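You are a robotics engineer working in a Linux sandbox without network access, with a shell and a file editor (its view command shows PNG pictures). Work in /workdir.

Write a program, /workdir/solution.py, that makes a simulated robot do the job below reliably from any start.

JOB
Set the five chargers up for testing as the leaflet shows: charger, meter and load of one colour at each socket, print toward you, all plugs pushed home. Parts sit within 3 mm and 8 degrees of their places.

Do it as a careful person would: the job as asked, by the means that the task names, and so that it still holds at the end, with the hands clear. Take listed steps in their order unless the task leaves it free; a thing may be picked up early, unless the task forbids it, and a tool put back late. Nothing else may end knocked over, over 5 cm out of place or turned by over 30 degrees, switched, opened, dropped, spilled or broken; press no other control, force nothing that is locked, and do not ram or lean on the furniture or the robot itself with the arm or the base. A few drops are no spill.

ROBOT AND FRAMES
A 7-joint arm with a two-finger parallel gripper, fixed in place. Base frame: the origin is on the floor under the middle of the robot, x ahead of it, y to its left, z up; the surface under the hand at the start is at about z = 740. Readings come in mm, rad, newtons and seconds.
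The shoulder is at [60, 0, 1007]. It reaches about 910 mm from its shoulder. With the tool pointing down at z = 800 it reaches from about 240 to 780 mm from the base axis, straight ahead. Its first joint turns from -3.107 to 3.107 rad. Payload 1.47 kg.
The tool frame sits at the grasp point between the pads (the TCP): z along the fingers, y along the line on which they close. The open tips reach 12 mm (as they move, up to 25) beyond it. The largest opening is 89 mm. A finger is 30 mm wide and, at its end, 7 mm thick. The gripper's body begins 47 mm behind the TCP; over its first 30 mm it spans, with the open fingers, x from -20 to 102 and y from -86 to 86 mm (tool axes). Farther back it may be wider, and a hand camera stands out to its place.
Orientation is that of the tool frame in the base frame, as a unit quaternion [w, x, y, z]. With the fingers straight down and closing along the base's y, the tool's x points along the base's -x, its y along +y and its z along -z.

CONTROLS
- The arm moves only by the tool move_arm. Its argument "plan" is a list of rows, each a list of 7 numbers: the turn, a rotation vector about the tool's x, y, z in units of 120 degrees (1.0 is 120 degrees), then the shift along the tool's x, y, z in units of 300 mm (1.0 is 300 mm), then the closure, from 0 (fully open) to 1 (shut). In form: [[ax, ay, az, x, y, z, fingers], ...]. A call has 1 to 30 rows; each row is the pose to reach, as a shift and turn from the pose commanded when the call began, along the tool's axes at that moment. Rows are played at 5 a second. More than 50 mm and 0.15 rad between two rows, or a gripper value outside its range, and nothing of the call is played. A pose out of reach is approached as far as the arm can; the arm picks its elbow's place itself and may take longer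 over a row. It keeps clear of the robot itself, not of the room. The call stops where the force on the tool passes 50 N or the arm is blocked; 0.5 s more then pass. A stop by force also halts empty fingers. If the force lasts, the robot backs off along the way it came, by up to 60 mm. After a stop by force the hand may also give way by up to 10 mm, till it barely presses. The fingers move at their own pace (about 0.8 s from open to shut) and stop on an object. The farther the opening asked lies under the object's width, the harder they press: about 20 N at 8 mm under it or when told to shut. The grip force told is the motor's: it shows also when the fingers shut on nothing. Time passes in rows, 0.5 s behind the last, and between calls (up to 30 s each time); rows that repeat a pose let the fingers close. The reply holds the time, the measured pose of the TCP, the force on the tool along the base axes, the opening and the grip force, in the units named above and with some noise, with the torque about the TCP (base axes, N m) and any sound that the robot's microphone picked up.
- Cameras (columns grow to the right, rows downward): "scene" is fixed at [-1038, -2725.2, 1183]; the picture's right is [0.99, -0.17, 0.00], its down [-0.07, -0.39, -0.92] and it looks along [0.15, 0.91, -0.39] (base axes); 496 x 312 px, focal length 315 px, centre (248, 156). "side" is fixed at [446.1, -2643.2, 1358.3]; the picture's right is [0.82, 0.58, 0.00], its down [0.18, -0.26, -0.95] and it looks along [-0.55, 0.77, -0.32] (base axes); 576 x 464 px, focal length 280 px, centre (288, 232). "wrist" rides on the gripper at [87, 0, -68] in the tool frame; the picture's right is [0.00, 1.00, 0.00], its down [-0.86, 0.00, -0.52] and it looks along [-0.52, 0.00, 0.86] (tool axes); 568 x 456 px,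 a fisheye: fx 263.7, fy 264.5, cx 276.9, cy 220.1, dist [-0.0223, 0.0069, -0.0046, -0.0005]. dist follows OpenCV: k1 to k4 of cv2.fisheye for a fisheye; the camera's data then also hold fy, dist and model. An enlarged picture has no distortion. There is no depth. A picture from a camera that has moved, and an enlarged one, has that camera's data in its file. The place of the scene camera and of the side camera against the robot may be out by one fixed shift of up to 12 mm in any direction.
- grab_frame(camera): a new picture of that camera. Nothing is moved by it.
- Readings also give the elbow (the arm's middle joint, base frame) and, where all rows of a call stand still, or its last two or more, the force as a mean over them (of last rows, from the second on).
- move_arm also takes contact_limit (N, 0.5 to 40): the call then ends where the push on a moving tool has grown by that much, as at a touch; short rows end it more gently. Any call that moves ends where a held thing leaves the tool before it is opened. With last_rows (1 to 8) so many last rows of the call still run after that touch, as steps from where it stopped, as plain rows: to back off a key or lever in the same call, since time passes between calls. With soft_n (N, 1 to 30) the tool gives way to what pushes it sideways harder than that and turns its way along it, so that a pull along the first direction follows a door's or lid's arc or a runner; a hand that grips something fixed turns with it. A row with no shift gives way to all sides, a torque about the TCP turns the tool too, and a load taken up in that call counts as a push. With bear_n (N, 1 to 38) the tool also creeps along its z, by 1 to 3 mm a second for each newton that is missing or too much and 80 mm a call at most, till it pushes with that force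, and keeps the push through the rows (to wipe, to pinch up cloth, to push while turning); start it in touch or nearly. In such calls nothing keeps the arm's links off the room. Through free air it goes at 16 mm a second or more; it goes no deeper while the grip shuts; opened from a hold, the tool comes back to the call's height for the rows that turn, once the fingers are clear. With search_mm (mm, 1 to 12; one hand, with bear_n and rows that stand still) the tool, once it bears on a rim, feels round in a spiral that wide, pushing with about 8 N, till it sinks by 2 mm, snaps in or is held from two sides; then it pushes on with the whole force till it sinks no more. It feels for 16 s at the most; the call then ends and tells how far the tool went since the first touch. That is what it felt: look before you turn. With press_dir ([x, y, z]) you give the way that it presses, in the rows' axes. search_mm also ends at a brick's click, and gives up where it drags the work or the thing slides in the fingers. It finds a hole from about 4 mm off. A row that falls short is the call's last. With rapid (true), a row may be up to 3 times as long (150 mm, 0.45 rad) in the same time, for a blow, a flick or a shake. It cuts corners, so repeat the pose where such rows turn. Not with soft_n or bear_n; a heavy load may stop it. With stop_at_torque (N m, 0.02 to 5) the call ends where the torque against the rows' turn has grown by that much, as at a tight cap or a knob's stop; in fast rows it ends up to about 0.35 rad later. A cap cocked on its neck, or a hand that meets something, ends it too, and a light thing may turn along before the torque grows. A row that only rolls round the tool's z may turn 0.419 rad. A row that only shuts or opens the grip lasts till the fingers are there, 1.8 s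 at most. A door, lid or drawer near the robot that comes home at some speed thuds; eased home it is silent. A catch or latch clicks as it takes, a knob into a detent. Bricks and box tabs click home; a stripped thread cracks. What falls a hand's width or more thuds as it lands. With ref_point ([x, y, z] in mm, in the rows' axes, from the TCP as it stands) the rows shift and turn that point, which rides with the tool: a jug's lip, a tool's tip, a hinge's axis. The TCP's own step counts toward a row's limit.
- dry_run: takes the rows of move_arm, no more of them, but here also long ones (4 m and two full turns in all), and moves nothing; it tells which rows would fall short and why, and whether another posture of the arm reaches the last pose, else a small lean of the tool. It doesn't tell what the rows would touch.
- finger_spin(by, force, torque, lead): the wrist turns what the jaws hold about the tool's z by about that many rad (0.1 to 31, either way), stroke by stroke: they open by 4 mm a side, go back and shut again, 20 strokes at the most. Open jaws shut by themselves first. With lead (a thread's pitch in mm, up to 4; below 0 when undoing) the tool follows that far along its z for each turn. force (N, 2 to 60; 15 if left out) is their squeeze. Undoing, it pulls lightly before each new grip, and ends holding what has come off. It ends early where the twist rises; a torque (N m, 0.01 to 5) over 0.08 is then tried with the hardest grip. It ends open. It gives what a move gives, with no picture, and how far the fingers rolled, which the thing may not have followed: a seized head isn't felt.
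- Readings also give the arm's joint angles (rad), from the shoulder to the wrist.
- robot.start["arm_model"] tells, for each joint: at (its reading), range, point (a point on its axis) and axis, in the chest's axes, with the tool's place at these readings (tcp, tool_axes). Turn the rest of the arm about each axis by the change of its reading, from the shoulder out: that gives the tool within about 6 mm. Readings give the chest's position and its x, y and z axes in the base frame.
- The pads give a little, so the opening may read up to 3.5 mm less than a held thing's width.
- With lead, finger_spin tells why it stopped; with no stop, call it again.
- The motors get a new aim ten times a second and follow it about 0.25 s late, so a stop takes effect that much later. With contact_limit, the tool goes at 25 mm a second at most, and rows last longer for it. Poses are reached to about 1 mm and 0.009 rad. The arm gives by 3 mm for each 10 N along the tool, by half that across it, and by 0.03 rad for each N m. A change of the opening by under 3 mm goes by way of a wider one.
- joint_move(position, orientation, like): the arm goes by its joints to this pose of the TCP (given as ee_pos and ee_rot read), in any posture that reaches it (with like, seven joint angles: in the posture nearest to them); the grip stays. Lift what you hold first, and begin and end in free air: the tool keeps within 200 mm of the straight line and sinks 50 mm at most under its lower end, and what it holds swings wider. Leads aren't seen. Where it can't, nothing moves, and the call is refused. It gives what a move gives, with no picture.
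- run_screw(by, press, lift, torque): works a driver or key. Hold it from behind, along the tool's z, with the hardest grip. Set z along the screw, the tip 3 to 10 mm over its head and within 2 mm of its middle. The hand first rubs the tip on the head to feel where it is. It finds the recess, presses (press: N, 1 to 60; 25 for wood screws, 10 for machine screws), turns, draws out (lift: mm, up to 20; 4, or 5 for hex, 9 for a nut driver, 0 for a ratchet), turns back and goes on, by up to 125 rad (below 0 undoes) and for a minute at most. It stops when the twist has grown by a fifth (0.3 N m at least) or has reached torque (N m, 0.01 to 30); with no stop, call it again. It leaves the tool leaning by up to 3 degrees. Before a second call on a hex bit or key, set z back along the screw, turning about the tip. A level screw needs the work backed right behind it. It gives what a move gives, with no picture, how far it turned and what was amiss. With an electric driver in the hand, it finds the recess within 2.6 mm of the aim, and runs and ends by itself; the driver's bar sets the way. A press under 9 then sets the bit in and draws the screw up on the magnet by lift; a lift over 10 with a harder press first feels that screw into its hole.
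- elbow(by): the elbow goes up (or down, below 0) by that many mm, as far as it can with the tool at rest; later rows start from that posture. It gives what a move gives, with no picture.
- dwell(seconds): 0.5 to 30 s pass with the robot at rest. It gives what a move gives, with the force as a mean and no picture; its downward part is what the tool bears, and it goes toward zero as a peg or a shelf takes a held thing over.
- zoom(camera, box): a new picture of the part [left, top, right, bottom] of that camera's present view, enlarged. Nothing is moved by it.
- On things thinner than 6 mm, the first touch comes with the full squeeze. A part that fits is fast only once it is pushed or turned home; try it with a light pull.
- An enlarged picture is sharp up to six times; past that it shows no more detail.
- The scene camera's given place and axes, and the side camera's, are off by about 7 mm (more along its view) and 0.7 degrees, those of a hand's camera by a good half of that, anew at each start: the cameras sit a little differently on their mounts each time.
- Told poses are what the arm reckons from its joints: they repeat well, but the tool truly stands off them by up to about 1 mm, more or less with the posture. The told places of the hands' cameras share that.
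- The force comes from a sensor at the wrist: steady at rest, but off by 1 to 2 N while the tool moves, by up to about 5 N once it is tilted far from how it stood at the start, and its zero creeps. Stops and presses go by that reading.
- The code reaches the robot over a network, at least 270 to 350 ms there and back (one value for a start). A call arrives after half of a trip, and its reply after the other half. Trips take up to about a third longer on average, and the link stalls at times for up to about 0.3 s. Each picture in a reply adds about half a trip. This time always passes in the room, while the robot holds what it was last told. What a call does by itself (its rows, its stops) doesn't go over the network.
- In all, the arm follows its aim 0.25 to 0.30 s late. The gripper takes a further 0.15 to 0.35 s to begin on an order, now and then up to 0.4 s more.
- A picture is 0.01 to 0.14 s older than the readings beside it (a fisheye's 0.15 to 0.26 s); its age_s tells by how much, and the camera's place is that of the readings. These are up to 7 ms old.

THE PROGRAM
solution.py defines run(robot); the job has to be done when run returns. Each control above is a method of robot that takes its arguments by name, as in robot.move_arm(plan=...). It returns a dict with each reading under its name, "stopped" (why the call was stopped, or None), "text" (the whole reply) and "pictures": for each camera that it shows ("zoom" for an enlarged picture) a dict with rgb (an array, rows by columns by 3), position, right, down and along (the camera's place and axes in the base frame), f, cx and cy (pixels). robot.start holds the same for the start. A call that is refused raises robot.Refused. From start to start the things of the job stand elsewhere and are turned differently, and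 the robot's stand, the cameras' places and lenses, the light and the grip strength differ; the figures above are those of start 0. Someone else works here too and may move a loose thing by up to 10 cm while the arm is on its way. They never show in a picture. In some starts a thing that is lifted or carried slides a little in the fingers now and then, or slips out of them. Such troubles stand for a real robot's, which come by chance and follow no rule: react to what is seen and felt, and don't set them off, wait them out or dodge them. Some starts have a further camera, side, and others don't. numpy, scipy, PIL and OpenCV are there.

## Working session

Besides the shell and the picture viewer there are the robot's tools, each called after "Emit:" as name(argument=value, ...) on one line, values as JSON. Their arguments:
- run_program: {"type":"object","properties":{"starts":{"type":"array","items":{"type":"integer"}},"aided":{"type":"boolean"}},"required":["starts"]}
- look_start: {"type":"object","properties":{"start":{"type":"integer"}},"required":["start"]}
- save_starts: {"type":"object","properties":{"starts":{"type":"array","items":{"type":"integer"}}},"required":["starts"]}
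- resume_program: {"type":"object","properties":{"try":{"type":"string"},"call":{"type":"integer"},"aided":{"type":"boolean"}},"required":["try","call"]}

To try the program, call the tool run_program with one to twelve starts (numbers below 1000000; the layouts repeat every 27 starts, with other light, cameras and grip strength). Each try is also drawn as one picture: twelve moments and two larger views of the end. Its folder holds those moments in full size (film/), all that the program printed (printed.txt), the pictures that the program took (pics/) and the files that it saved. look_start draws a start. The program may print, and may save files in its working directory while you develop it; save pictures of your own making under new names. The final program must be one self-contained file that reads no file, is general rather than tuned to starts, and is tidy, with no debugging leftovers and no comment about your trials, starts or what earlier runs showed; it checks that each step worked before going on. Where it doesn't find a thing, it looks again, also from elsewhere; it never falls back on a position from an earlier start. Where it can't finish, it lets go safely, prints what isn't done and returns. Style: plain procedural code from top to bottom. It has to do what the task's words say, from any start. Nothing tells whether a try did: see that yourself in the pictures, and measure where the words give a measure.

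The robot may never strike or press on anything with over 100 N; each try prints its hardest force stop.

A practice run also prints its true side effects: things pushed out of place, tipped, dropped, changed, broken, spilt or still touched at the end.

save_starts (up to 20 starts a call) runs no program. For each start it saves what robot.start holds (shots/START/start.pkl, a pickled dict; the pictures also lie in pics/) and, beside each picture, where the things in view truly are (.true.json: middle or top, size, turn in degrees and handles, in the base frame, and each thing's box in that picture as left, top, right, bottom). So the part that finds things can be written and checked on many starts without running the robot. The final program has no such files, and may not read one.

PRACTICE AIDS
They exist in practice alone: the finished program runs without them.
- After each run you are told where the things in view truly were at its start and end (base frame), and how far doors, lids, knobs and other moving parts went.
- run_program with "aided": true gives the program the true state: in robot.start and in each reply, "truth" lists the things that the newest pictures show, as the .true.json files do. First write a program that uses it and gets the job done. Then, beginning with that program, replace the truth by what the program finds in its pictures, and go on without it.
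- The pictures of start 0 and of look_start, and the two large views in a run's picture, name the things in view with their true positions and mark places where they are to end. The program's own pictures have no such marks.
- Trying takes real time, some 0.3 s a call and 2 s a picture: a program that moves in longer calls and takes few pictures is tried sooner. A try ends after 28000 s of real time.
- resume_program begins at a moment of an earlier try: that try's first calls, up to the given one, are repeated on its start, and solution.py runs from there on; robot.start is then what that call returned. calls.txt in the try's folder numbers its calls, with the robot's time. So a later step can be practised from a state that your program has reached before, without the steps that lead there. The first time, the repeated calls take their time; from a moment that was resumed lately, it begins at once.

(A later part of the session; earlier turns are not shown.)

```bash
cd /workdir && cat src/z_main.py && cat t35.py && cat dev.py stub.py build.sh strip.py
```

```text
# ---------------------------------------------------------------- the job

def new_world(robot):
    start = robot.start
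    w = SimpleNamespace(robot=robot, arm={key: np.array(value) for key, value in start['arm_model'].items()},
                        chest=np.array(start['chest position']), mount=MOUNT, table=740.0, fixture=None,
                        slide=pose(), sockets=None, closure=0.0, held=None, grip=None, width=None, retreat=None,
                        plan=None, stalls=0, setbacks=0, idle_force=np.zeros(3), snaps=0,
                        popped=dict.fromkeys(COLOURS, 0), inspections=dict.fromkeys((5, 10, 15), 0),
                        leaflet=leaflet_shape(pose([105, 0, 0]), 380), dice=np.random.default_rng(0))
    w.parts = {(kind, colour): SimpleNamespace(kind=kind, colour=colour, pose=None, last_seen=None, done=False,
                                               moves=0, failures=0) for kind in KINDS for colour in COLOURS}
    w.shoulder = w.chest + w.arm['point'][0]
    note(w, start)
    w.wide = view_of(w, start['pictures']['wrist'])
    return w


def search_all_over(w):
    """Look for the missing parts from new directions: over the board first, then over the table round it."""
    for middles in (WHOLE_BOARD, SURROUNDS[:3], SURROUNDS[3:]):
        if missing_parts(w):
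            set_opening(w, FULL_OPENING)
            take_stock(w, survey(w, middles, w.dice.uniform(-25, 25) + np.array([-100, 0, 100])))


def find_lost(w):
    """Look for the parts that have got lost: round where they were last, then all over."""
    lost = [part for part in missing_parts(w) if part.last_seen is not None]
    for part in lost:
        point, part.last_seen = part.last_seen, None
        if part.pose is None:
            set_opening(w, FULL_OPENING)
            take_stock(w, survey(w, [apply(inverse(w.fixture), point)[:2]], (-100, 0, 100)))
        if part.pose is None:
            examine(w, point)
    if any(part.pose is None for part in lost):
        search_all_over(w)


def get_bearings(w):
    """Find the strip, the leaflet and the parts."""
    sightings = find_strip(w)
    views = survey(w, WHOLE_BOARD)
    if len(views) < 3:
        raise Trouble('the board could not be looked over')
    w.grey = board_grey(w, views)
    w.sockets, w.leaflet = socket_colours(w, sightings), find_leaflet(w, views)
    take_stock(w, views)
    search_all_over(w)


def step(w):
    """Do the next thing that the job needs. Tells whether there is more to do."""
    if w.held:
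        support = [part for part in stack_of(w, w.held.colour) if part.done][-1:]
        if w.setbacks >= PATIENCE:
            set_down(w)
        else:
            w.plan = carry(w, w.plan)
            if w.setbacks and support and w.plan.sort == 'goal':
                second_look(w, support[0])
            put(w, w.plan)
        return True
    w.plan, w.setbacks = None, 0
    find_lost(w)
    due = [part for part in w.parts.values() if is_due(w, part)]
    ready = [part for part in due if part.pose is not None and part.failures < 10]
    seated = [part for part in ready if is_seated(w, part)]
    if seated:
        w.plan = SimpleNamespace(part=seated[0])
        press_home(w, seated[0])
        return True
    loose = [colour for colour in COLOURS if w.popped[colour] and w.parts['meter', colour].failures < 10]
    if loose:
        fasten(w, loose[0])
        return True
    done = sum(part.done for part in w.parts.values())
    if w.inspections.get(done, PATIENCE) < PATIENCE:
        w.inspections[done] += 1
        if inspect(w, 1.5 if w.inspections[done] == 1 else 2.8):
            del w.inspections[done]
        return True
    if not due:
        return False
    w.plan = plan = next_move(w, ready)
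    if w.plan:
        log(round(w.reply['t']), name(plan.part), '->', plan.sort, 'cost %.1f' % plan.cost, plan.family.width, plan.family.opening,
            [round(np.degrees(np.arccos(np.clip(-(T @ plan.grasp)[2, 2], -1, 1)))) for T in (plan.part.pose, plan.place)])
        take(w, w.plan)
        return True
    w.stalls += 1
    log('stalled', [name(part) for part in ready])
    for part in ready:
        lose(w, part)
    if not ready:
        search_all_over(w)
    return w.stalls < 4


def stand_clear(w):
    travel(w, drawn_in(w, w.joints))


def recover(w):
    """After a step that failed, note it and get the hand into free air."""
    w.setbacks += 1
    if w.plan:
        w.plan.part.failures += 1
    if w.held and w.opening < w.width - 4:
        lose(w, w.held)
        w.held = None
    target, w.retreat = raised(w.tool, 30) if w.retreat is None else w.retreat, None
    play(w, straight(w.tool, target))


def attempt(w, action):
    """Run an action; where it fails, tell why, recover and return None."""
    try:
        return action(w) or False
    except (Trouble, w.robot.Refused) as trouble:
        print(f'Setback: {trouble}.')
        recover(w)
        return None


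def run(robot):
    w = new_world(robot)
    if any(attempt(w, get_bearings) is not None for _ in range(3)):
        for _ in range(250):
            more = attempt(w, step)
            if more is None:
                attempt(w, follow_strip)
            elif not more:
                break
    if w.held:
        attempt(w, set_down)
    attempt(w, stand_clear)
    undone = [name(part) for part in w.parts.values() if not part.done or w.popped[part.colour]]
    print(f"Not done: {', '.join(undone)}." if undone else 'All five stacks are set up.')
import sys,json,pickle,time; sys.path.insert(0,'/workdir')
import numpy as np,cv2,sol
from t34 import strip_pics
def load(w,f):
    j=json.load(open(f[:-4]+'.json')); j=j.get('camera',j) if isinstance(j.get('camera'),dict) else j
    j['rgb']=cv2.imread(f)[...,::-1]
    U,_,V=np.linalg.svd(np.column_stack([j['right'],j['down'],j['along']])); R=U@V@sol.MOUNT[:3,:3].T
    w.tool=sol.pose(np.array(j['position'])-R@sol.EYE,R)
    return sol.view_of(w,j)
if __name__=='__main__':
  for run in sys.argv[1:]:
    w=pickle.load(open(f'runs/{run}/w.pkl','rb'))
    for a,b,l in strip_pics(run)[0]:
        t=time.time()
        s1,c1=sol.strip_seen(w,load(w,a),w.fixture,110,1.0)
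        s2,c2=sol.strip_seen(w,load(w,b),s1,8,.25)
        print(a[-14:],[( (sol.inverse(w.fixture)@s)[:2,3].round(1).tolist(),round(sol.heading_of(sol.inverse(w.fixture)@s),1).item(),round(float(c),2)) for s,c in ((s1,c1),(s2,c2))],round(time.time()-t,1))
"""Development harness: traces calls, and (aided) true movements."""
import sys; sys.path.insert(0,'/workdir')
import time,pickle,re,resource,traceback
import numpy as np
class Abort(Exception): pass
class Proxy:
    limit=2600
    def __init__(s,robot,log,watch):
        s.r,s.log,s.start,s.Refused=robot,log,robot.start,robot.Refused
        s.aided='truth' in robot.start; s.true={}; s.n=0; s.watch=watch
        s.tr=open('trace.txt','w'); s.seen(robot.start,quiet=True)
    def seen(s,reply,quiet=False):
        for t in reply.get('truth') or []:
            if not isinstance(t,dict) or 'centre' not in t: continue
            old=s.true.get(t['name']); new=(*t['centre'],t.get('yaw',0),t.get('tilt',0))
            if old and not quiet and (np.abs(np.subtract(old[:3],new[:3])).max()>0.9 or abs((old[3]-new[3]+180)%360-180)>1.5 or abs(old[4]-new[4])>1.5):
                print('      TRUE',t['name'],old,'->',new,file=s.tr,flush=True)
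                s.true[t['name']]=new
            if not old: s.true[t['name']]=new
    def __getattr__(s,name):
        f=getattr(s.r,name)
        def call(**kw):
            args={k:v for k,v in kw.items() if k not in('plan','position','orientation','like','press_dir')}
            if 'plan' in kw: args['rows']=len(kw['plan']); args['to']=[round(v*300,1) for v in kw['plan'][-1][3:6]]+[round(kw['plan'][-1][6],2)]
            if 'like' in kw: args['like']=np.round(kw['like'],2).tolist()
            try: r=f(**kw)
            except s.Refused as e:
                print('   REFUSED',name,args,e,file=s.tr,flush=True); raise
            s.n+=1
            heard=re.search(r'heard.*',r['text'])
            print(s.n,r.get('t'),name,args,r.get('ee_pos'),r.get('ee_rot'),r.get('joint angles') if name=='joint_move' else '',r.get('force'),r.get('width'),(r.get('stopped') or '')[:70],heard.group(0) if heard else '',file=s.tr,flush=True)
            s.seen(r)
            if (r.get('t') or 0)>s.limit: raise Abort('time')
            if s.aided and s.watch(name):
                s.n+=1; s.seen(s.r.grab_frame(camera='scene'))
            return r
        return call
def harness(robot,main=None,setbacks=6,watch=lambda w,name:False):
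    import sol
    t0=time.time(); keep={}; old=sol.new_world
    lines=open('log.txt','w')
    def log(*a):
        print(*a,file=lines,flush=True); print('#',*a,file=proxy.tr,flush=True)
    def nw(r):
        keep['w']=old(r); return keep['w']
    proxy=Proxy(robot,log,lambda name:watch(keep.get('w'),name))
    sol.new_world,sol.log=nw,log
    count=[0]
    def pr(*a):
        log('PRINT',*a); print(' '.join(map(str,a))[:150]); count[0]+=1
        if count[0]>setbacks: raise Abort('setbacks')
    sol.print=pr
    try: (main or sol.run)(proxy)
    except Abort as e: log('ABORT',e); print('ABORT',e)
    except Exception: log(traceback.format_exc()); raise
    finally:
        print('real',round(time.time()-t0),'cpu',round(time.process_time()),'MB',resource.getrusage(resource.RUSAGE_SELF).ru_maxrss//1024)
        if 'w' in keep:
            w=keep['w']; w.robot=None; w.reply={k:v for k,v in w.reply.items() if k!='pictures'}
            try: pickle.dump(w,open('w.pkl','wb'))
            except Exception as e: print(e)
import sys; sys.path.insert(0,'/workdir')
import dev
def run(robot):
    dev.harness(robot,setbacks=9,watch=lambda w,name:name=='zoom' and any(p.moves for p in w.parts.values()))
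#!/bin/bash
cd /workdir; cat src/*.py > sol.py
python3 strip.py
import ast
src=open('sol.py').read(); lines=src.split('\n'); drop=set()
for n in ast.walk(ast.parse(src)):
    if isinstance(n,ast.Expr) and isinstance(n.value,ast.Call) and getattr(n.value.func,'id','')=='log': drop|=set(range(n.lineno-1,n.end_lineno))
    if isinstance(n,ast.FunctionDef) and n.name in('log','describe'): drop|=set(range(n.lineno-1,n.end_lineno+2))
open('final.py','w').write('\n'.join(l for i,l in enumerate(lines) if i not in drop))
```

```bash
cd /workdir && cat src/e_see.py src/d_cam.py
```

```text
# ---------------------------------------------------------------- seeing the parts

HUES = {'red': (2, 16, 0.45), 'green': (135, 35, 0.3), 'blue': (210, 22, 0.35), 'yellow': (45, 11, 0.55)}


def ramp(value, low, high):
    return np.clip((value - low) / (high - low), 0, 1)


def colour_maps(w, rgb):
    """For each colour, for the table and for 'dark', how well each pixel fits it, with the board taken as grey."""
    hue, saturation, value = cv2.split(cv2.cvtColor((rgb / w.grey).astype(np.float32), cv2.COLOR_RGB2HSV))

    def near(middle, spread):
        return ramp(-np.abs((hue - middle + 180) % 360 - 180), -spread - 6, -spread)

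    maps = {name: near(middle, spread) * ramp(saturation, least - 0.07, least + 0.07) * ramp(value, 0.15, 0.3)
            for name, (middle, spread, least) in HUES.items()}
    creamy = near(37, 14) * ramp(saturation, 0.04, 0.07) * ramp(value, 0.6, 1.0)
    maps['white'] = ramp(-saturation, -0.21, -0.17) * np.maximum(ramp(value, 1.6, 2.0), creamy)
    maps['table'] = near(38, 8) * ramp(saturation, 0.18, 0.22) * ramp(-saturation, -0.48, -0.4)
    maps['dark'] = ramp(-value, -0.8, -0.55)
    return maps


def covered(view, shape, grow=0):
    """The pixels on which a set of boxes shows."""
    mask = np.zeros(view.rgb.shape[:2], np.uint8)
    edges = np.array([(a, b) for a in range(8) for b in range(a) if np.abs(SIGNS[a] - SIGNS[b]).sum() == 2])
    for points in corners(shape).reshape(-1, 8, 3):
        ends = points[edges]
        points = (ends[:, :1] + np.linspace(0, 1, 9)[:, None] * (ends[:, 1:] - ends[:, :1])).reshape(-1, 3)
        points = points[(points - view.camera[:3, 3]) @ view.camera[:3, 2] > 15]
        if len(points) > 2:
            hull = cv2.convexHull(np.clip(project(view, points), -9000, 9000).astype(np.int32))
            cv2.fillConvexPoly(mask, hull, 1)
    return cv2.dilate(mask, np.ones((2 * grow + 1, 2 * grow + 1), np.uint8)) > 0


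def evidence(w, view, part, near):
    """Small maps that tell how much each pixel speaks for a surface: lit or shaded paint or metal, or a screen."""
    scale = np.linalg.norm(near - view.camera[:3, 3]) / view.f[0] / 0.8
    small = SimpleNamespace(**vars(view))
    small.rgb = cv2.resize(view.rgb, None, fx=scale, fy=scale, interpolation=cv2.INTER_AREA)
    small.f, small.centre = view.f * scale, (view.centre + 0.5) * scale - 0.5
    maps = colour_maps(w, small.rgb)
    own = cv2.morphologyEx(cv2.medianBlur(maps[part.colour], 3), cv2.MORPH_CLOSE, np.ones((5, 5)))
    table = cv2.morphologyEx(maps['table'], cv2.MORPH_OPEN, np.ones((5, 5)))
    taken = np.any([covered(small, shape, 1) for shape in [hand_in(view), *loose_shapes(w, part)]], 0)
    others = np.max([maps[name] for name in HUES if name != part.colour], 0)
    fittings = placed(w.fixture, joined(placed(w.slide, STRIP), BLOCKS))
    doubt = np.where(taken, 0.1, np.where(covered(small, fittings), 0.3, 1))
    doubt, worth = doubt * (1 - 0.7 * others), np.where(taken, 0.25, 1)
    light = np.log(small.rgb.mean(2) + 20)
    ribbed = ramp(cv2.blur(np.abs(light - cv2.GaussianBlur(light, (0, 0), 1.5)), (5, 5)), 0.02, 0.06)
    foreign = np.max([maps['white'], ribbed, ~covered(small, placed(w.fixture, BOARD), 3)], 0) * (1 - table)
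    lit = worth * own - 0.8 * doubt * (1 - own)
    shaded = worth * own - doubt * (1 - own) * (0.2 + 0.6 * table) if part.colour == 'white' else lit
    metal = 0.6 * worth * foreign * (1 - others) - doubt * (0.2 * (1 - foreign) + 0.5 * table)
    screen = 0.4 * worth * maps['dark'] - 0.5 * doubt * (1 - maps['dark'])
    layers = np.stack([shaded, lit, metal, metal, screen, screen]).astype(np.float32)
    small.layers = np.stack([cv2.GaussianBlur(layer, (0, 0), 1.6) for layer in layers])
    small.layers[:, [0, -1]] = small.layers[:, :, [0, -1]] = 0
    return small


def area_score(maps, model, poses):
    """How much area (square mm, a view) of fitting colour each pose of a model covers, less what doesn't fit."""
    points = np.c_[model.patches[:, :3], np.ones(len(model.patches))].T.astype(np.float32)
    areas = model.patches[:, 3:6].T.astype(np.float32)
    upward = poses[:, 2, :3].astype(np.float32) @ unit(areas.T).T > 0.6
    layer, total = 2 * model.patches[:, 6].astype(np.int32) + upward, 0
    for view in maps:
        local = (inverse(view.camera) @ poses)[:, :3].astype(np.float32)
        x, y, z = np.swapaxes(local @ points, 0, 1)
        height, width = view.layers.shape[1:]
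        column = np.clip(x / z * np.float32(view.f[0]) + np.float32(view.centre[0] + 0.5), 0, width - 1)
        row = np.clip(y / z * np.float32(view.f[1]) + np.float32(view.centre[1] + 0.5), 0, height - 1)
        seen = np.maximum(-(unit(local[:, None, :, 3]) @ local[:, :, :3])[:, 0] @ areas, 0)
        total = total + dot(seen, view.layers[layer, row.astype(np.int32), column.astype(np.int32)])
    return total / len(maps)


def climb(w, maps, model, poses, rounds, freedom=None):
    """Improve poses by random trials, each by itself, keeping the better ones; rounds are (keep, mm, rad)."""
    middle = pose([0, 0, model.height / 2])
    scores = area_score(maps, model, poses)
    for keep, reach, twist in rounds:
        best = np.argsort(-scores)[:keep]
        poses, scores = poses[best], scores[best]
        for _ in range(4):
            steps = w.dice.normal(size=(len(poses), 10, 6)) * np.repeat([reach, twist], 3)
            steps *= w.dice.uniform(0.2, 1, steps.shape[:2] + (1,)) * (1 if freedom is None else freedom)
            trials = poses[:, None] @ middle @ nudge(steps.reshape(-1, 6)).reshape(-1, 10, 4, 4) @ inverse(middle)
            tried = area_score(maps, model, trials.reshape(-1, 4, 4)).reshape(-1, 10)
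            rows, pick = np.arange(len(poses)), tried.argmax(1)
            better = tried[rows, pick] > scores
            poses[better], scores[better] = trials[rows, pick][better], tried[rows, pick][better]
    return poses[np.argsort(-scores)]


def find_edges(view, model, T, blockers, leeway):
    """Match a model's visible edges to the picture: points, their directions across, offsets (mm), strengths."""
    if not hasattr(view, 'tones'):
        view.tones = cv2.GaussianBlur(np.log(view.rgb + 20), (0, 0), 1.0)
    eye, lines = apply(inverse(T), view.camera[:3, 3]), model.lines
    ray = unit(lines[:, :3] - eye)
    across = np.cross(lines[:, 3:6], ray)
    front = np.stack([dot(ray, lines[:, 6:9]), dot(ray, lines[:, 9:12])]) < -0.02
    keep = (front.any(0) | (lines[:, 13] != 0)) & (np.linalg.norm(across, axis=1) > 0.3)
    across, outward = unit(across), lines[:, 6:9] + lines[:, 9:12]
    side = np.where(lines[:, 13] != 0, lines[:, 13], np.sign(dot(across, outward)) * ~front.all(0))
    points = lines[:, :3] + (side * lines[:, 12])[:, None] * across
    keep &= ~hidden(eye, points + (lines[:, 13] == 0)[:, None] * outward * (lines[:, 12:13] + 0.05), model.opaque, 0.3)
    points, along, across = apply(T, points[keep]), lines[keep, 3:6] @ T[:3, :3].T, across[keep] @ T[:3, :3].T
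    pixels = project(view, points)
    keep = ((pixels > 12) & (pixels < len(view.rgb) - 12)).all(1) & ~hidden(view.camera[:3, 3], points, blockers)
    points, along, across, pixels = points[keep], along[keep], across[keep], pixels[keep]
    if not len(points):
        return points, across, np.zeros(0), np.zeros(0)
    grain = 0.15
    offsets = grain * np.arange(-int(leeway / grain) - 2, int(leeway / grain) + 3)
    grid = (pixels[:, None, None] + offsets[:, None, None] * (project(view, points + across) - pixels)[:, None, None]
            + np.linspace(-1, 1, 5)[:, None] * (project(view, points + along) - pixels)[:, None, None])
    profile = sample(view.tones, np.clip(grid, 0, len(view.rgb) - 1)).mean(2)
    slope = np.linalg.norm(profile[:, 2:] - profile[:, :-2], axis=2) / (2 * grain)
    before, here, after = slope[:, :-2], slope[:, 1:-1], slope[:, 2:]
    strength = np.where((here >= before) & (here > after), ramp(here, 0.08, 0.35), 0)
    pick = (strength * np.sqrt(here) * np.exp(-(offsets[2:-2] / leeway) ** 2 * 1.5)).argmax(1)
    at = np.arange(len(points)), pick
    bend = np.minimum(before[at] - 2 * here[at] + after[at], -1e-6)
    fine = np.clip(0.5 * (before[at] - after[at]) / bend, -0.5, 0.5)
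    return points, across, offsets[2:-2][pick] + grain * fine, strength[at]


def fit_edges(views, model, T, room, leeways=(2.4, 1.6, 1.0, 0.6), stiffness=np.zeros(6)):
    """Refine a pose on the edges in the views. Returns it, with the number of edge samples found and expected."""
    first, middle = T, pose([0, 0, model.height / 2])
    close = point_gaps(T[:3, 3], room) < 110
    blockers = [joined(hand_in(view), (room[0][close], room[1][close])) for view in views]
    for leeway in leeways:
        found = [find_edges(view, model, T, shape, leeway) for view, shape in zip(views, blockers)]
        points, across, offsets, strength = map(np.concatenate, zip(*found))
        points, across = apply(inverse(T @ middle), points), across @ T[:3, :3]
        J = np.hstack([across, np.cross(points, across) / 20])
        drift = inverse(first @ middle) @ T @ middle
        drift, step = np.r_[drift[:3, 3], 20 * rotation_vector(drift[:3, :3])], np.zeros(6)
        for spread in (leeway, leeway / 2, leeway / 3, leeway / 4):
            weights = strength / (1 + ((offsets - J @ step) / spread) ** 2) ** 2
            step = np.linalg.solve((J.T * weights) @ J + np.diag(stiffness + 0.05),
                                   (J.T * weights) @ offsets - stiffness * drift)
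        T = T @ middle @ nudge([*step[:3], *step[3:] / 20]) @ inverse(middle)
    return T, (strength * ramp(-np.abs(offsets - J @ step), -0.55, -0.25)).sum(), len(offsets)


def half_turn(model, axis):
    middle = pose([0, 0, model.height / 2])
    return middle @ pose(rotation=turn(axis, 180)) @ inverse(middle)


def same_outline(model, A, B, reach=2.5):
    """Whether two poses put the body in the same place, whichever way its print faces."""
    a, b = corners(placed(A, model.body)), corners(placed(B, model.body))
    return np.linalg.norm(a[:, None] - b, axis=2).min(1).max() < reach


def recognise(w, views, part, near):
    """The best pose of a part near a point, but for the side of its print, and how well (0 to 1) its edges fit."""
    model, room = KINDS[part.kind], obstacles(w, part)
    maps = [evidence(w, view, part, near) for view in views]
    resting = [turn(Z, heading) @ R for heading in range(0, 360, 15)
               for R in (np.eye(3), turn(X, 90), turn(X, -90), turn(Y, 90))]
    rotations = np.concatenate([np.tile(resting, (25, 1, 1)), Rotation.random(2400, w.dice).as_matrix()])
    centres = near + w.dice.normal(size=(len(rotations), 3)) * 11
    poses = pose(centres - rotations @ [0, 0, model.height / 2], rotations)
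    guesses = []
    for T in climb(w, maps, model, poses, [(300, 6, 0.2), (200, 3, 0.15), (150, 2, 0.1), (120, 1, 0.05)]):
        if len(guesses) < 12 and not any(same_outline(model, T, other, 4) for other in guesses):
            guesses.append(T)

    def judged(T):
        T, found, expected = fit_edges(views, model, T, room, (3.0, 2.0, 1.2, 0.6))
        sunk = max(0, -clearance(T, model.body, room)[0] - 1.5)
        afloat = max(0, clearance(T, model.solid, room)[0] - 2.5)
        area = area_score(maps, model, T[None])[0]
        score = (found - 0.35 * expected) / len(views) + area / 25 - 3 * min(sunk, 10) - min(afloat, 10)
        return score, T, found / max(expected, 60) - 0.02 * min(sunk, 10)

    flips = [half_turn(model, Y)] + [half_turn(model, axis) for axis in (X, Z) if part.kind == 'meter']
    ranked = sorted(map(judged, guesses), key=lambda entry: -entry[0])
    ranked += [judged(T @ flip) for _, T, _ in ranked[:3] for flip in flips]
    for attempt in range(14):
        _, T, fit = max(ranked, key=lambda entry: entry[0])
        if fit < 0.85:
            T = T @ flips[0] if fit < 0.6 and attempt % 3 == 1 else T
            ranked.append(judged(T @ nudge(w.dice.normal(size=6) * np.repeat([2.0, 0.06], 3) * w.dice.random())))
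    return max(ranked, key=lambda entry: entry[0])[1:]


def showing(view, points, normals, blockers):
    """Which points of a surface a view shows."""
    eye, pixels = view.camera[:3, 3], project(view, points)
    inside = ((pixels > 3) & (pixels < np.array(view.rgb.shape[1::-1]) - 3)).all(1)
    return (inside & (dot(unit(eye - points), normals) > 0.2)
            & ~hidden(eye, points + 0.5 * normals, joined(hand_in(view), blockers)))


def paint_colour(w, views, part, T):
    """The colour that shows on a part's painted faces."""
    model, tones = KINDS[part.kind], []
    patches = model.patches[model.patches[:, 6] == PAINT]
    points, normals = apply(T, patches[:, :3]), unit(patches[:, 3:6]) @ T[:3, :3].T
    for view in views:
        tones.append(sample(view.rgb, project(view, points))[showing(view, points, normals, obstacles(w, part))])
    maps = colour_maps(w, np.concatenate(tones + [np.zeros((1, 3))])[None])
    best = max(HUES, key=lambda name: maps[name].mean())
    return best if maps[best].mean() > 0.4 else 'white' if maps['white'].mean() > 0.15 else None


def ink(w, view, part, T):
    """What a view says of a part's -y face: above 0 where it shows the print, below 0 where it shows none."""
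    model = KINDS[part.kind]
    x0, x1, z0, z1 = model.label
    xs, zs = np.meshgrid(np.arange(x0, x1, 0.4), np.arange(z0, z1, 0.4))
    points = apply(T, np.stack([xs.ravel(), np.full(xs.size, -model.body[1][0, 1]), zs.ravel()], 1))
    clear = showing(view, points, -T[:3, 1], obstacles(w, part))
    if clear.mean() < 0.7:
        return 0.0
    tones = np.log(sample(cv2.GaussianBlur(view.rgb, (0, 0), 0.7), project(view, points)) + 20)
    ground = ndimage.median_filter(tones.reshape(*xs.shape, 3), (1, 25, 1)).reshape(-1, 3)
    contrast = np.percentile(np.abs(tones - ground).max(1)[clear], 88)
    squareness = unit(points.mean(0) - view.camera[:3, 3]) @ T[:3, 1]
    return float(np.clip(1.5 * np.log(contrast / 0.085 + 1e-3), -1, 1) * ramp(squareness, 0.2, 0.55))


def print_side(w, views, part, T):
    """How sure the views make it (1 is sure) that the print is on the -y face, or, below 0, on the other."""
    behind = T @ half_turn(KINDS[part.kind], Z)
    return sum(ink(w, view, part, T) - ink(w, view, part, behind) for view in views)

# ---------------------------------------------------------------- pictures

def view_of(w, picture):
    """A picture with the poses of the tool and of the camera, as it truly sits on its mount."""
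    U, _, V = np.linalg.svd(np.column_stack([picture['right'], picture['down'], picture['along']]))
    tool = pose(w.tool[:3, 3], U @ V @ MOUNT[:3, :3].T)
    return SimpleNamespace(rgb=picture['rgb'].astype(np.float32), tool=tool, camera=tool @ w.mount,
                           opening=w.opening, dist=picture.get('dist'), joints=w.joints,
                           f=np.array([picture['f'], picture.get('fy', picture['f'])]),
                           centre=np.array([picture['cx'], picture['cy']]) - 0.5)


def project(view, points):
    local = (points - view.camera[:3, 3]) @ view.camera[:3, :3]
    if view.dist is None:
        return view.centre + view.f * local[..., :2] / np.maximum(local[..., 2:], 1)
    radius = np.linalg.norm(local[..., :2], axis=-1, keepdims=True) + 1e-9
    angle = np.minimum(np.arctan2(radius, local[..., 2:]), 1.5)
    bent = angle * np.polyval([*view.dist[::-1], 1], angle ** 2)
    return view.centre + view.f * bent * local[..., :2] / radius


def sample(image, pixels):
    """Image values at pixel positions of any shape; zero outside the image."""
    flat = pixels.reshape(-1, 2).astype(np.float32)
    grid = np.vstack([flat, np.zeros((-len(flat) % 256, 2), np.float32)]).reshape(-1, 256, 2)
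    values = cv2.remap(image, grid, None, cv2.INTER_LINEAR).reshape(-1, *image.shape[2:])
    return values[:len(flat)].reshape(*pixels.shape[:-1], *image.shape[2:])


def hand_in(view):
    return placed(view.tool, joined(fingers(view.opening), PALM))


def wide_view(w):
    w.wide = view_of(w, w.robot.grab_frame(camera='wrist')['pictures']['wrist'])
    return w.wide


def close_view(w, point, radius):
    """An enlarged picture of what lies within a radius of a point."""
    lens = SimpleNamespace(**{**vars(w.wide), 'camera': w.tool @ w.mount})
    middle = project(lens, np.asarray(point, float))
    half = np.clip(w.wide.f[0] * np.arctan2(radius, np.linalg.norm(point - lens.camera[:3, 3])), 40, 150)
    middle = np.clip(middle, half, np.array(w.wide.rgb.shape[1::-1]) - half)
    box = [int(v) for v in (*(middle - half), *(middle + half))]
    return view_of(w, w.robot.zoom(camera='wrist', box=box)['pictures']['zoom'])


def looking_pose(point, distance, heading, slant, roll=0.0):
    """The tool pose whose camera looks at a point, slanted from straight down toward a heading (degrees)."""
    lean = np.degrees(np.arctan2(-GAZE[0], GAZE[2]))
    R = turn(Z, heading) @ turn(Y, -slant) @ turn(Z, roll) @ TOOL_DOWN @ turn(Y, lean)
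    return pose(point - R @ (distance * GAZE + EYE), R)


def bearing(w, point):
    return np.degrees(np.arctan2(point[1] - w.shoulder[1], point[0] - w.shoulder[0]))


def heading_of(frame):
    return np.degrees(np.arctan2(frame[1, 0], frame[0, 0]))


def visit(w, point, distance, heading, slant, rolls=(0, 35, -35, 70, -70, 110, -110)):
    """Bring the camera to rest where it sees a point along a direction. Tells whether that could be done."""
    room, options = obstacles(w), []
    for roll in rolls:
        tool = looking_pose(point, distance, heading, slant, roll)
        if clearance(tool, carried_shape(w), open_air(w))[0] > ELBOW_ROOM + 2:
            q = best_posture(w, tool, room)
            if q is not None:
                effort = np.abs(q - w.joints).max() + 0.3 * abs(q[2]) + 3 * max(q[3] - 2.6, 0) + abs(roll) / 200
                options.append((effort, len(options), q))
    if not any(travel(w, q) for _, _, q in sorted(options)[:2]):
        return False
    note(w, w.robot.dwell(seconds=0.5))
    return True


def map_of(view, frame, xs, ys, height):
    """The picture laid out on a level plane, rows along the frame's x and columns along its y."""
    grid = np.stack(np.broadcast_arrays(xs[:, None], ys[None], height), -1)
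    return sample(view.rgb, project(view, apply(frame, grid)))


# ---------------------------------------------------------------- finding the strip

def brightness(rgb):
    return np.log(rgb.max(2) + 12)


def ring_response(tone, grain, sector=180.0):
    """How much a map looks like a socket's ring at each place, by the arc within a sector (degrees) of its front."""
    reach = int(28 / grain)
    x, y = grain * np.mgrid[-reach:reach + 1, -reach:reach + 1]
    counts = np.degrees(np.arctan2(np.abs(y), -x)) <= sector

    def mean(middle, half):
        kernel = counts * np.clip((half - np.abs(np.hypot(x, y) - middle)) / grain + 0.5, 0, 1).astype(np.float32)
        return cv2.filter2D(tone, -1, kernel / kernel.sum())

    return mean(RING_RADIUS, 1.2) - np.maximum(mean(RING_RADIUS - 5, 2), mean(RING_RADIUS + 5, 1.5))


def ring_row(responses, xs, ys, headings):
    """The pose in a map at which the five sockets' responses line up best, and how clearly they do."""
    responses = [np.sqrt(np.maximum(ndimage.maximum_filter(response, 3), 0)) for response in responses]
    best = (0, pose())
    for heading in headings:
        steps = np.rint(np.outer(-SOCKETS, turn(Z, heading)[:2, 1]) / (xs[1] - xs[0])).astype(int)
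        total = sum(np.roll(response, step, (0, 1)) for response, step in zip(responses, steps))
        i, j = np.unravel_index(total.argmax(), total.shape)
        if total[i, j] > best[0]:
            best = (total[i, j], pose([xs[i], ys[j], 0], turn(Z, heading)))
    return best[1], (best[0] / len(SOCKETS)) ** 2


def spot_strip(w, view):
    """The fixture's frame from one wide picture, and how clearly its five rings show."""
    grain = 1.5
    xs, ys = [view.camera[i, 3] + np.arange(-450, 450, grain) for i in (0, 1)]
    response = ring_response(brightness(map_of(view, pose(), xs, ys, w.table + STRIP_TOP)), grain)
    frame, clearness = ring_row([np.minimum(response, 0.4)] * len(SOCKETS), xs, ys, range(180))
    away = frame[:2, 0] @ frame[:2, 3] > 0
    return frame @ pose([0, 0, w.table], turn(Z, 0 if away else 180)), clearness


def ring_pixels(w, view, leeway):
    """The sockets that a view shows whole, as (index, pixel of the ring's middle)."""
    grain, found = 0.25, []
    span = np.arange(-28 - leeway, 28.01 + leeway, grain)
    for index, y in enumerate(SOCKETS):
        rim = apply(w.fixture, [0, y, STRIP_TOP] + turn(Z, np.arange(0, 360, 30.0)) @ X * (RING_RADIUS + 7))
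        pixels = project(view, rim)
        if (pixels.min() < 0 or pixels.max() > len(view.rgb)
                or hidden(view.camera[:3, 3], rim, hand_in(view)).any()):
            continue
        margin = int(28 / grain)
        response = ring_response(brightness(map_of(view, w.fixture, span, span + y, STRIP_TOP)), grain)
        response = response[margin:-margin, margin:-margin]
        if response.max() > 0.15:
            peak = np.array(ndimage.center_of_mass(np.maximum(response - 0.8 * response.max(), 0)))
            middle = [*(peak * grain - leeway + [0, y]), STRIP_TOP]
            found.append((index, project(view, apply(w.fixture, middle))))
    return found


def calibrate(w, sightings):
    """Fit the camera's seat on its mount and the fixture's frame to the rings seen from several sides."""
    first = w.fixture

    def unpack(p):
        return MOUNT @ nudge([*p[:3], *p[3:6] / 200]), first @ nudge([*p[6:9], 0, 0, p[9] / 200])

    def misfit(p):
        mount, fixture = unpack(p)
        errors = [p[:3] / 25, p[3:6] / 10]
        for view, rings in sightings:
            view.camera = view.tool @ mount
            for index, pixel in rings:
                middle = apply(fixture, [0, SOCKETS[index], STRIP_TOP])
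                errors.append((project(view, middle) - pixel) / view.f * np.linalg.norm(middle - view.camera[:3, 3]))
        return np.concatenate(errors)

    fit = least_squares(misfit, np.zeros(10), loss='soft_l1', f_scale=0.5)
    w.mount, w.fixture = unpack(fit.x)
    w.table = w.fixture[2, 3]
    return np.sqrt(np.mean(misfit(fit.x)[6:] ** 2))


def find_strip(w):
    """Find the strip from high up, then measure it and the camera from close by. Returns the close pictures."""
    ahead = bearing(w, w.tool[:3, 3])
    for offset in (0, -30, 30, -60, 60, -90, 90):
        w.fixture = None
        spot = w.shoulder * [1, 1, 0] + turn(Z, ahead + offset) @ [500, 0, w.table + STRIP_TOP]
        if not visit(w, spot, 380, ahead + offset, 15):
            continue
        frame, clearness = spot_strip(w, wide_view(w))
        if clearness < 0.15:
            continue
        if visit(w, apply(frame, STRIP_TOP * Z), 350, heading_of(frame) + offset / 4, 15):
            frame = spot_strip(w, wide_view(w))[0]
        w.fixture, sightings = frame, []
        for y, side, slant, distance in ((0, 0, 22, 230), (90, 15, 45, 300), (60, 80, 42, 210), (0, 90, 3, 200),
                                         (0, 150, 25, 200), (0, -150, 20, 320), (0, -90, 3, 300),
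                                         (-60, -80, 42, 300), (-90, -15, 45, 210), (0, -25, 8, 220)):
            spot = apply(w.fixture, [0, y, STRIP_TOP])
            if visit(w, spot, distance, heading_of(frame) + side, slant):
                view = close_view(w, spot, 125)
                sightings.append((view, ring_pixels(w, view, 16)))
        if sum(len(rings) > 1 for _, rings in sightings) >= 5:
            calibrate(w, sightings)
            sightings = [(view, ring_pixels(w, view, 3)) for view, _ in sightings]
            error = calibrate(w, sightings)
            log('calibration', round(error, 2), len(sightings), (inverse(MOUNT) @ w.mount)[:3, 3].round(1), w.table)
            if error < 1.0 and len({index for _, rings in sightings for index, _ in rings}) == len(SOCKETS):
                return sightings
    raise Trouble('the strip was not found')
```

```bash
cd /workdir && cat t34.py && cat src/b_models.py && ls runs | tail -30
```

```text
import sys,re,glob,json,pickle; sys.path.insert(0,'/workdir')
import numpy as np,cv2
def strip_pics(run):
    """pairs (wide, zoom, logged line) of follow_strip calls"""
    pics=sorted(glob.glob(f'runs/{run}/pics/*.png'),key=lambda f:int(f.split('/')[-1].split('_')[0]))
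    pics=[p for p in pics if not p.split('/')[-1].startswith('000_')]
    wr=[p for p in pics if 'wrist' in p or 'zoom' in p]
    seq=[];out=[];i=0
    for l in open(f'runs/{run}/trace.txt'):
        if re.match(r"\d+ \S+ (zoom|grab_frame) \{'camera': 'wrist'",l): seq.append(wr[i] if i<len(wr) else None); i+=1
        if l.startswith('#   strip'): out.append((seq[-2],seq[-1],l.strip()))
    return out,i,len(wr)
if __name__=='__main__':
    for run in sys.argv[1:]:
        o,i,n=strip_pics(run); print(run,i,n)
        for x in o: print(x)

# ---------------------------------------------------------------- the equipment
# Fixture frame: origin on the table under the middle socket, x away from the robot, y to the left.
# The strip lies loose on the board; w.slide tells how far it has got from its place in that frame.
# Part frame: origin where the plug leaves the body, z away from the plug, x across, the print toward -y.

COLOURS = ('red', 'green', 'blue', 'yellow', 'white')
STRIP_TOP = 50.0
RING_RADIUS = 20.0
SOCKETS = 64.0 * np.array([2, 1, 0, -1, -2])
HOLDERS = {'charger': [(-150, 235), (-150, 365), (-65, 235), (-65, 365), (15, 300)],
           'meter': [(-150, y) for y in (130, 65, 0, -65, -130)],
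           'load': [(-150, -235), (-150, -360), (-65, -235), (-65, -360), (15, -300)]}
HOLDER_SIZE = {'charger': (17, 25, 29), 'meter': (13, 19, 22), 'load': (13, 19, 22)}
BOARD_TOP = 8.0
BOARD = boxes((-215, 105, -400, 400, 0, BOARD_TOP))
STRIP = boxes((-32, 32, -168, 168, 8, STRIP_TOP), (-42, 42, -180, 180, 8, 13))
BLOCKS = boxes(*[(x - a, x + a, y - b, y + b, BOARD_TOP, top)
                 for kind, (a, b, top) in HOLDER_SIZE.items() for x, y in HOLDERS[kind]])
TABLE = boxes((-1500, 1500, -1500, 1500, -100, 0))
WALLS = boxes((-1500, 1500, 700, 900, 0, 2000), (540, 740, -1500, 1500, 0, 2000))
MAST = boxes((-130, -80, 130, 180, 700, 1480), (-150, -10, 100, 270, 1450, 1620))
LEAFLET_ROOM = 12.0
FACING = turn(Z, -90)
MAINS_PUSHES = (4.0, 18.0, 27.0, 32.0, 38.0)
USB_PUSHES = (3.0, 4.5, 6.0, 8.0, 12.0, 18.0)
PAINT, METAL, SCREEN = range(3)


def line(start, end, normal_a, normal_b, radius=0.0, side=0.0):
    """Samples along an edge: point, direction, the normals of its two faces, its rounding, its side."""
    start, end = np.array(start, float), np.array(end, float)
    count = max(1, round(np.linalg.norm(end - start) / 2.5))
    return [[*(start + (end - start) * (i + 0.5) / count), *unit(end - start), *normal_a, *normal_b, radius, side]
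            for i in range(count)]


def box_lines(span, radius=0.0):
    limits, lines = np.reshape(span, (3, 2)) + [radius, -radius], []
    for axis, a, b in itertools.product(range(3), (0, 1), (0, 1)):
        i, j = (axis + 1) % 3, (axis + 2) % 3
        ends = np.zeros((2, 3))
        ends[:, axis], ends[:, i], ends[:, j] = limits[axis], limits[i, a], limits[j, b]
        lines += line(*ends, (2 * a - 1) * np.eye(3)[i], (2 * b - 1) * np.eye(3)[j], radius)
    return lines


def outline(points, normal):
    return sum((line(a, b, normal, normal) for a, b in zip(points, [*points[1:], points[0]])), [])


def port_lines(height):
    return outline([(-6.4, -2.8, height), (6.4, -2.8, height), (6.4, 2.8, height), (-6.4, 2.8, height)], Z)


def box_patches(span, finish, without=()):
    """Samples over a box's faces: point, normal times area, finish."""
    limits, patches = np.reshape(span, (3, 2)), []
    for axis, end in itertools.product(range(3), (0, 1)):
        if (axis, end) in without:
            continue
        counts = np.maximum(2, np.rint((limits[:, 1] - limits[:, 0]) / 6)).astype(int)
        ticks = [low + (high - low) * (np.arange(n) + 0.5) / n for (low, high), n in zip(limits, counts)]
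        ticks[axis], cell = [limits[axis, end]], (limits[:, 1] - limits[:, 0]) / counts
        area = (2 * end - 1) * np.eye(3)[axis] * np.prod(cell) / cell[axis]
        patches += [[*point, *area, finish] for point in itertools.product(*ticks)]
    return patches


def charger_model():
    body = (-18, 18, -12, 12, 0, 46)
    pins = sum((line((x, 0, -16.5), (x, 0, 0), -Z, -Z, 2.0, side) for x in (-9.5, 9.5) for side in (-1, 1)), [])
    return SimpleNamespace(height=46.0, plug=19.0, pushes=MAINS_PUSHES, label=(-12, 12, 6, 30),
                           body=boxes(body), solid=boxes(body, (-11.5, 11.5, -2.8, 2.8, -19, 0)), opaque=boxes(body),
                           lines=np.array(box_lines(body, 0.5) + port_lines(46) + pins),
                           patches=np.array(box_patches(body, PAINT)))


def meter_model():
    body, plug = (-12, 12, -7, 7, 0, 50), (-6, 6, -2.25, 2.25, -10, 0)
    screen = outline([(-9.5, -7, 3.8), (9.5, -7, 3.8), (9.5, -7, 35.9), (-9.5, -7, 35.9)], -Y)
    patches = np.array(box_patches(body, PAINT))
    patches[(patches[:, 4] < 0) & (patches[:, 2] < 37), 6] = SCREEN
    return SimpleNamespace(height=50.0, plug=10.0, pushes=USB_PUSHES, label=(-8, 8, 5, 34),
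                           body=boxes(body), solid=boxes(body, plug), opaque=boxes(body, plug), patches=patches,
                           lines=np.array(box_lines(body, 0.5) + port_lines(50) + screen + box_lines(plug)))


def load_model():
    collar, sink, plug = (-15, 15, -7, 7, 0, 14), (-14, 14, -6.5, 6.5, 14, 38), (-6, 6, -2.25, 2.25, -10, 0)
    fins = [(x - 0.75, x + 0.75, -6.5, 6.5, 14, 38) for x in np.linspace(-13.25, 13.25, 7)]
    core = (-13.25, 13.25, -2, 2, 14, 38)
    lines = np.array(sum((box_lines(fin) for fin in fins), []))
    lines = lines[(lines[:, 2] > 14.1) & ((np.abs(lines[:, 1]) > 2.2) | (np.abs(lines[:, 0]) > 13.9))]
    lines = lines[(np.abs(lines[:, 0]) > 13.9) | (lines[:, 2] > 37.9) | (np.abs(lines[:, 2] % 7.2 - 4) < 1.2)]
    spine = [line((x - 1, y, 38), (x + 1, y, 38), Z, Z)[0] for x in np.linspace(-11.04, 11.04, 6) for y in (-2, 2)]
    return SimpleNamespace(height=38.0, plug=10.0, pushes=USB_PUSHES, label=(-12, 12, 4, 8),
                           body=boxes(collar, sink), solid=boxes(collar, sink, plug),
                           opaque=boxes(collar, core, plug, *fins),
                           lines=np.array([*box_lines(collar, 0.8), *lines, *spine, *box_lines(plug)]),
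                           patches=np.array(box_patches(collar, PAINT, [(2, 1)]) + box_patches(sink, METAL, [(2, 0)])))


KINDS = {'charger': charger_model(), 'meter': meter_model(), 'load': load_model()}


def name(part):
    return f'{part.colour} {part.kind}'


def loose_shapes(w, without=None):
    """The boxes of all parts whose places are known, but for the one in the hand."""
    return [placed(part.pose, KINDS[part.kind].solid) for part in w.parts.values()
            if part.pose is not None and part is not without and part is not w.held]


def obstacles(w, without=None):
    if w.fixture is None:
        return joined(placed(pose([0, 0, w.table + 100]), TABLE), MAST)
    fixed = placed(w.fixture, joined(TABLE, BOARD, placed(w.slide, STRIP), BLOCKS, WALLS, w.leaflet))
    return joined(fixed, MAST, *loose_shapes(w, without))


def leaflet_shape(foot, half_width):
    """The leaning leaflet as a slab, from the pose of the middle of its lower edge."""
    return placed(foot @ pose(rotation=turn(Y, 26)), boxes((0, 100, -half_width, half_width, -60, 315)))
029_start7
030_start0
030_start2
030_start20
030_start21
031_start90
031_start91
031_start92
031_start94
031_start95
031_start97
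031_start98
031_start99
032_start104
032_start106
032_start107
032_start118
032_start121
032_start82
032_start83
032_start86
033_start121
034_start121
035_start121
036_start121
036_start24
036_start90
037_start121
038_start111
038_start131
```

```bash
cd /workdir && timeout 100 python3 t34.py 038_start111 038_start131 && cat mont.py
```

```text
038_start111 200 200
('runs/038_start111/pics/255_wrist.png', 'runs/038_start111/pics/256_zoom.png', '#   strip [-64.03 -82.62] 0.2 0.42')
('runs/038_start111/pics/284_wrist.png', 'runs/038_start111/pics/285_zoom.png', '#   strip [-69.7  217.72] 0.2 0.53')
('runs/038_start111/pics/302_wrist.png', 'runs/038_start111/pics/303_zoom.png', '#   strip [ 132.7  -199.72] -0.6 0.51')
('runs/038_start111/pics/317_wrist.png', 'runs/038_start111/pics/318_zoom.png', '#   strip [1.000e-02 6.425e+01] 0.2 0.75')
('runs/038_start111/pics/445_wrist.png', 'runs/038_start111/pics/446_zoom.png', '#   strip [-8.91 -1.84] -3.2 0.37')
('runs/038_start111/pics/451_wrist.png', 'runs/038_start111/pics/452_zoom.png', '#   strip [-108.73 -343.18] 3.3 0.24')
('runs/038_start111/pics/608_wrist.png', 'runs/038_start111/pics/609_zoom.png', '#   strip [-0.5  0.5] 0.2 0.72')
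('runs/038_start111/pics/734_wrist.png', 'runs/038_start111/pics/735_zoom.png', '#   strip [13.08  2.5 ] -3.9 0.74')
('runs/038_start111/pics/888_wrist.png', 'runs/038_start111/pics/889_zoom.png', '#   strip [ 0.51 -0.51] -0.1 0.73')
('runs/038_start111/pics/1015_wrist.png', 'runs/038_start111/pics/1016_zoom.png', '#   strip [-11.98  -1.29] -3.8 0.49')
038_start131 213 213
('runs/038_start131/pics/370_wrist.png', 'runs/038_start131/pics/371_zoom.png', '#   strip [-12.19  -0.77] -3.9 0.64')
('runs/038_start131/pics/591_wrist.png', 'runs/038_start131/pics/592_zoom.png', '#   strip [ 0.01 -0.25] -0.1 0.69')
('runs/038_start131/pics/715_wrist.png', 'runs/038_start131/pics/716_zoom.png', '#   strip [12.54  1.92] -3.9 0.73')
('runs/038_start131/pics/851_wrist.png', 'runs/038_start131/pics/852_zoom.png', '#   strip [ 0.25 -0.26] -0.1 0.71')
('runs/038_start131/pics/990_wrist.png', 'runs/038_start131/pics/991_zoom.png', '#   strip [-35.37  50.51] -2.6 0.34')
('runs/038_start131/pics/1047_wrist.png', 'runs/038_start131/pics/1048_zoom.png', '#   strip [ 29.87 -49.55] 0.6 0.5')
('runs/038_start131/pics/1110_wrist.png', 'runs/038_start131/pics/1111_zoom.png', '#   strip [-2.19 -1.24] -1.2 0.49')
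('runs/038_start131/pics/1148_wrist.png', 'runs/038_start131/pics/1149_zoom.png', '#   strip [ 0.26 -0.01] -0.1 0.7')
('runs/038_start131/pics/1187_wrist.png', 'runs/038_start131/pics/1188_zoom.png', '#   strip [ 0.26 -0.26] -0.1 0.49')
import cv2,numpy as np,sys
def mont(files,out,cols=3,size=568,flip=False):
    ims=[]
    for f in files:
        im=cv2.imread(f) if isinstance(f,str) else f
        if flip: im=im[::-1,::-1]
        s=size/max(im.shape[:2]); im=cv2.resize(im,None,fx=s,fy=s,interpolation=cv2.INTER_AREA if s<1 else cv2.INTER_CUBIC)
        c=np.zeros((size,size,3),np.uint8); c[:im.shape[0],:im.shape[1]]=im[:size,:size]
        if isinstance(f,str): cv2.putText(c,f.split('/')[-1][:-4],(4,18),0,.55,(0,255,255),1)
        ims.append(c)
    while len(ims)%cols: ims.append(ims[0]*0)
    cv2.imwrite(out,np.vstack([np.hstack(ims[i:i+cols]) for i in range(0,len(ims),cols)]))
if __name__=='__main__':
    mont(sys.argv[4:],sys.argv[1],int(sys.argv[2]),int(sys.argv[3]))
```

```bash
cd /workdir && R=runs/038_start111/pics; S=runs/038_start131/pics; python3 mont.py v/m1.png 3 560 $R/255_wrist.png $R/445_wrist.png $R/734_wrist.png $R/735_zoom.png $R/1016_zoom.png $S/1188_zoom.png
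```

```text
(no output)
```

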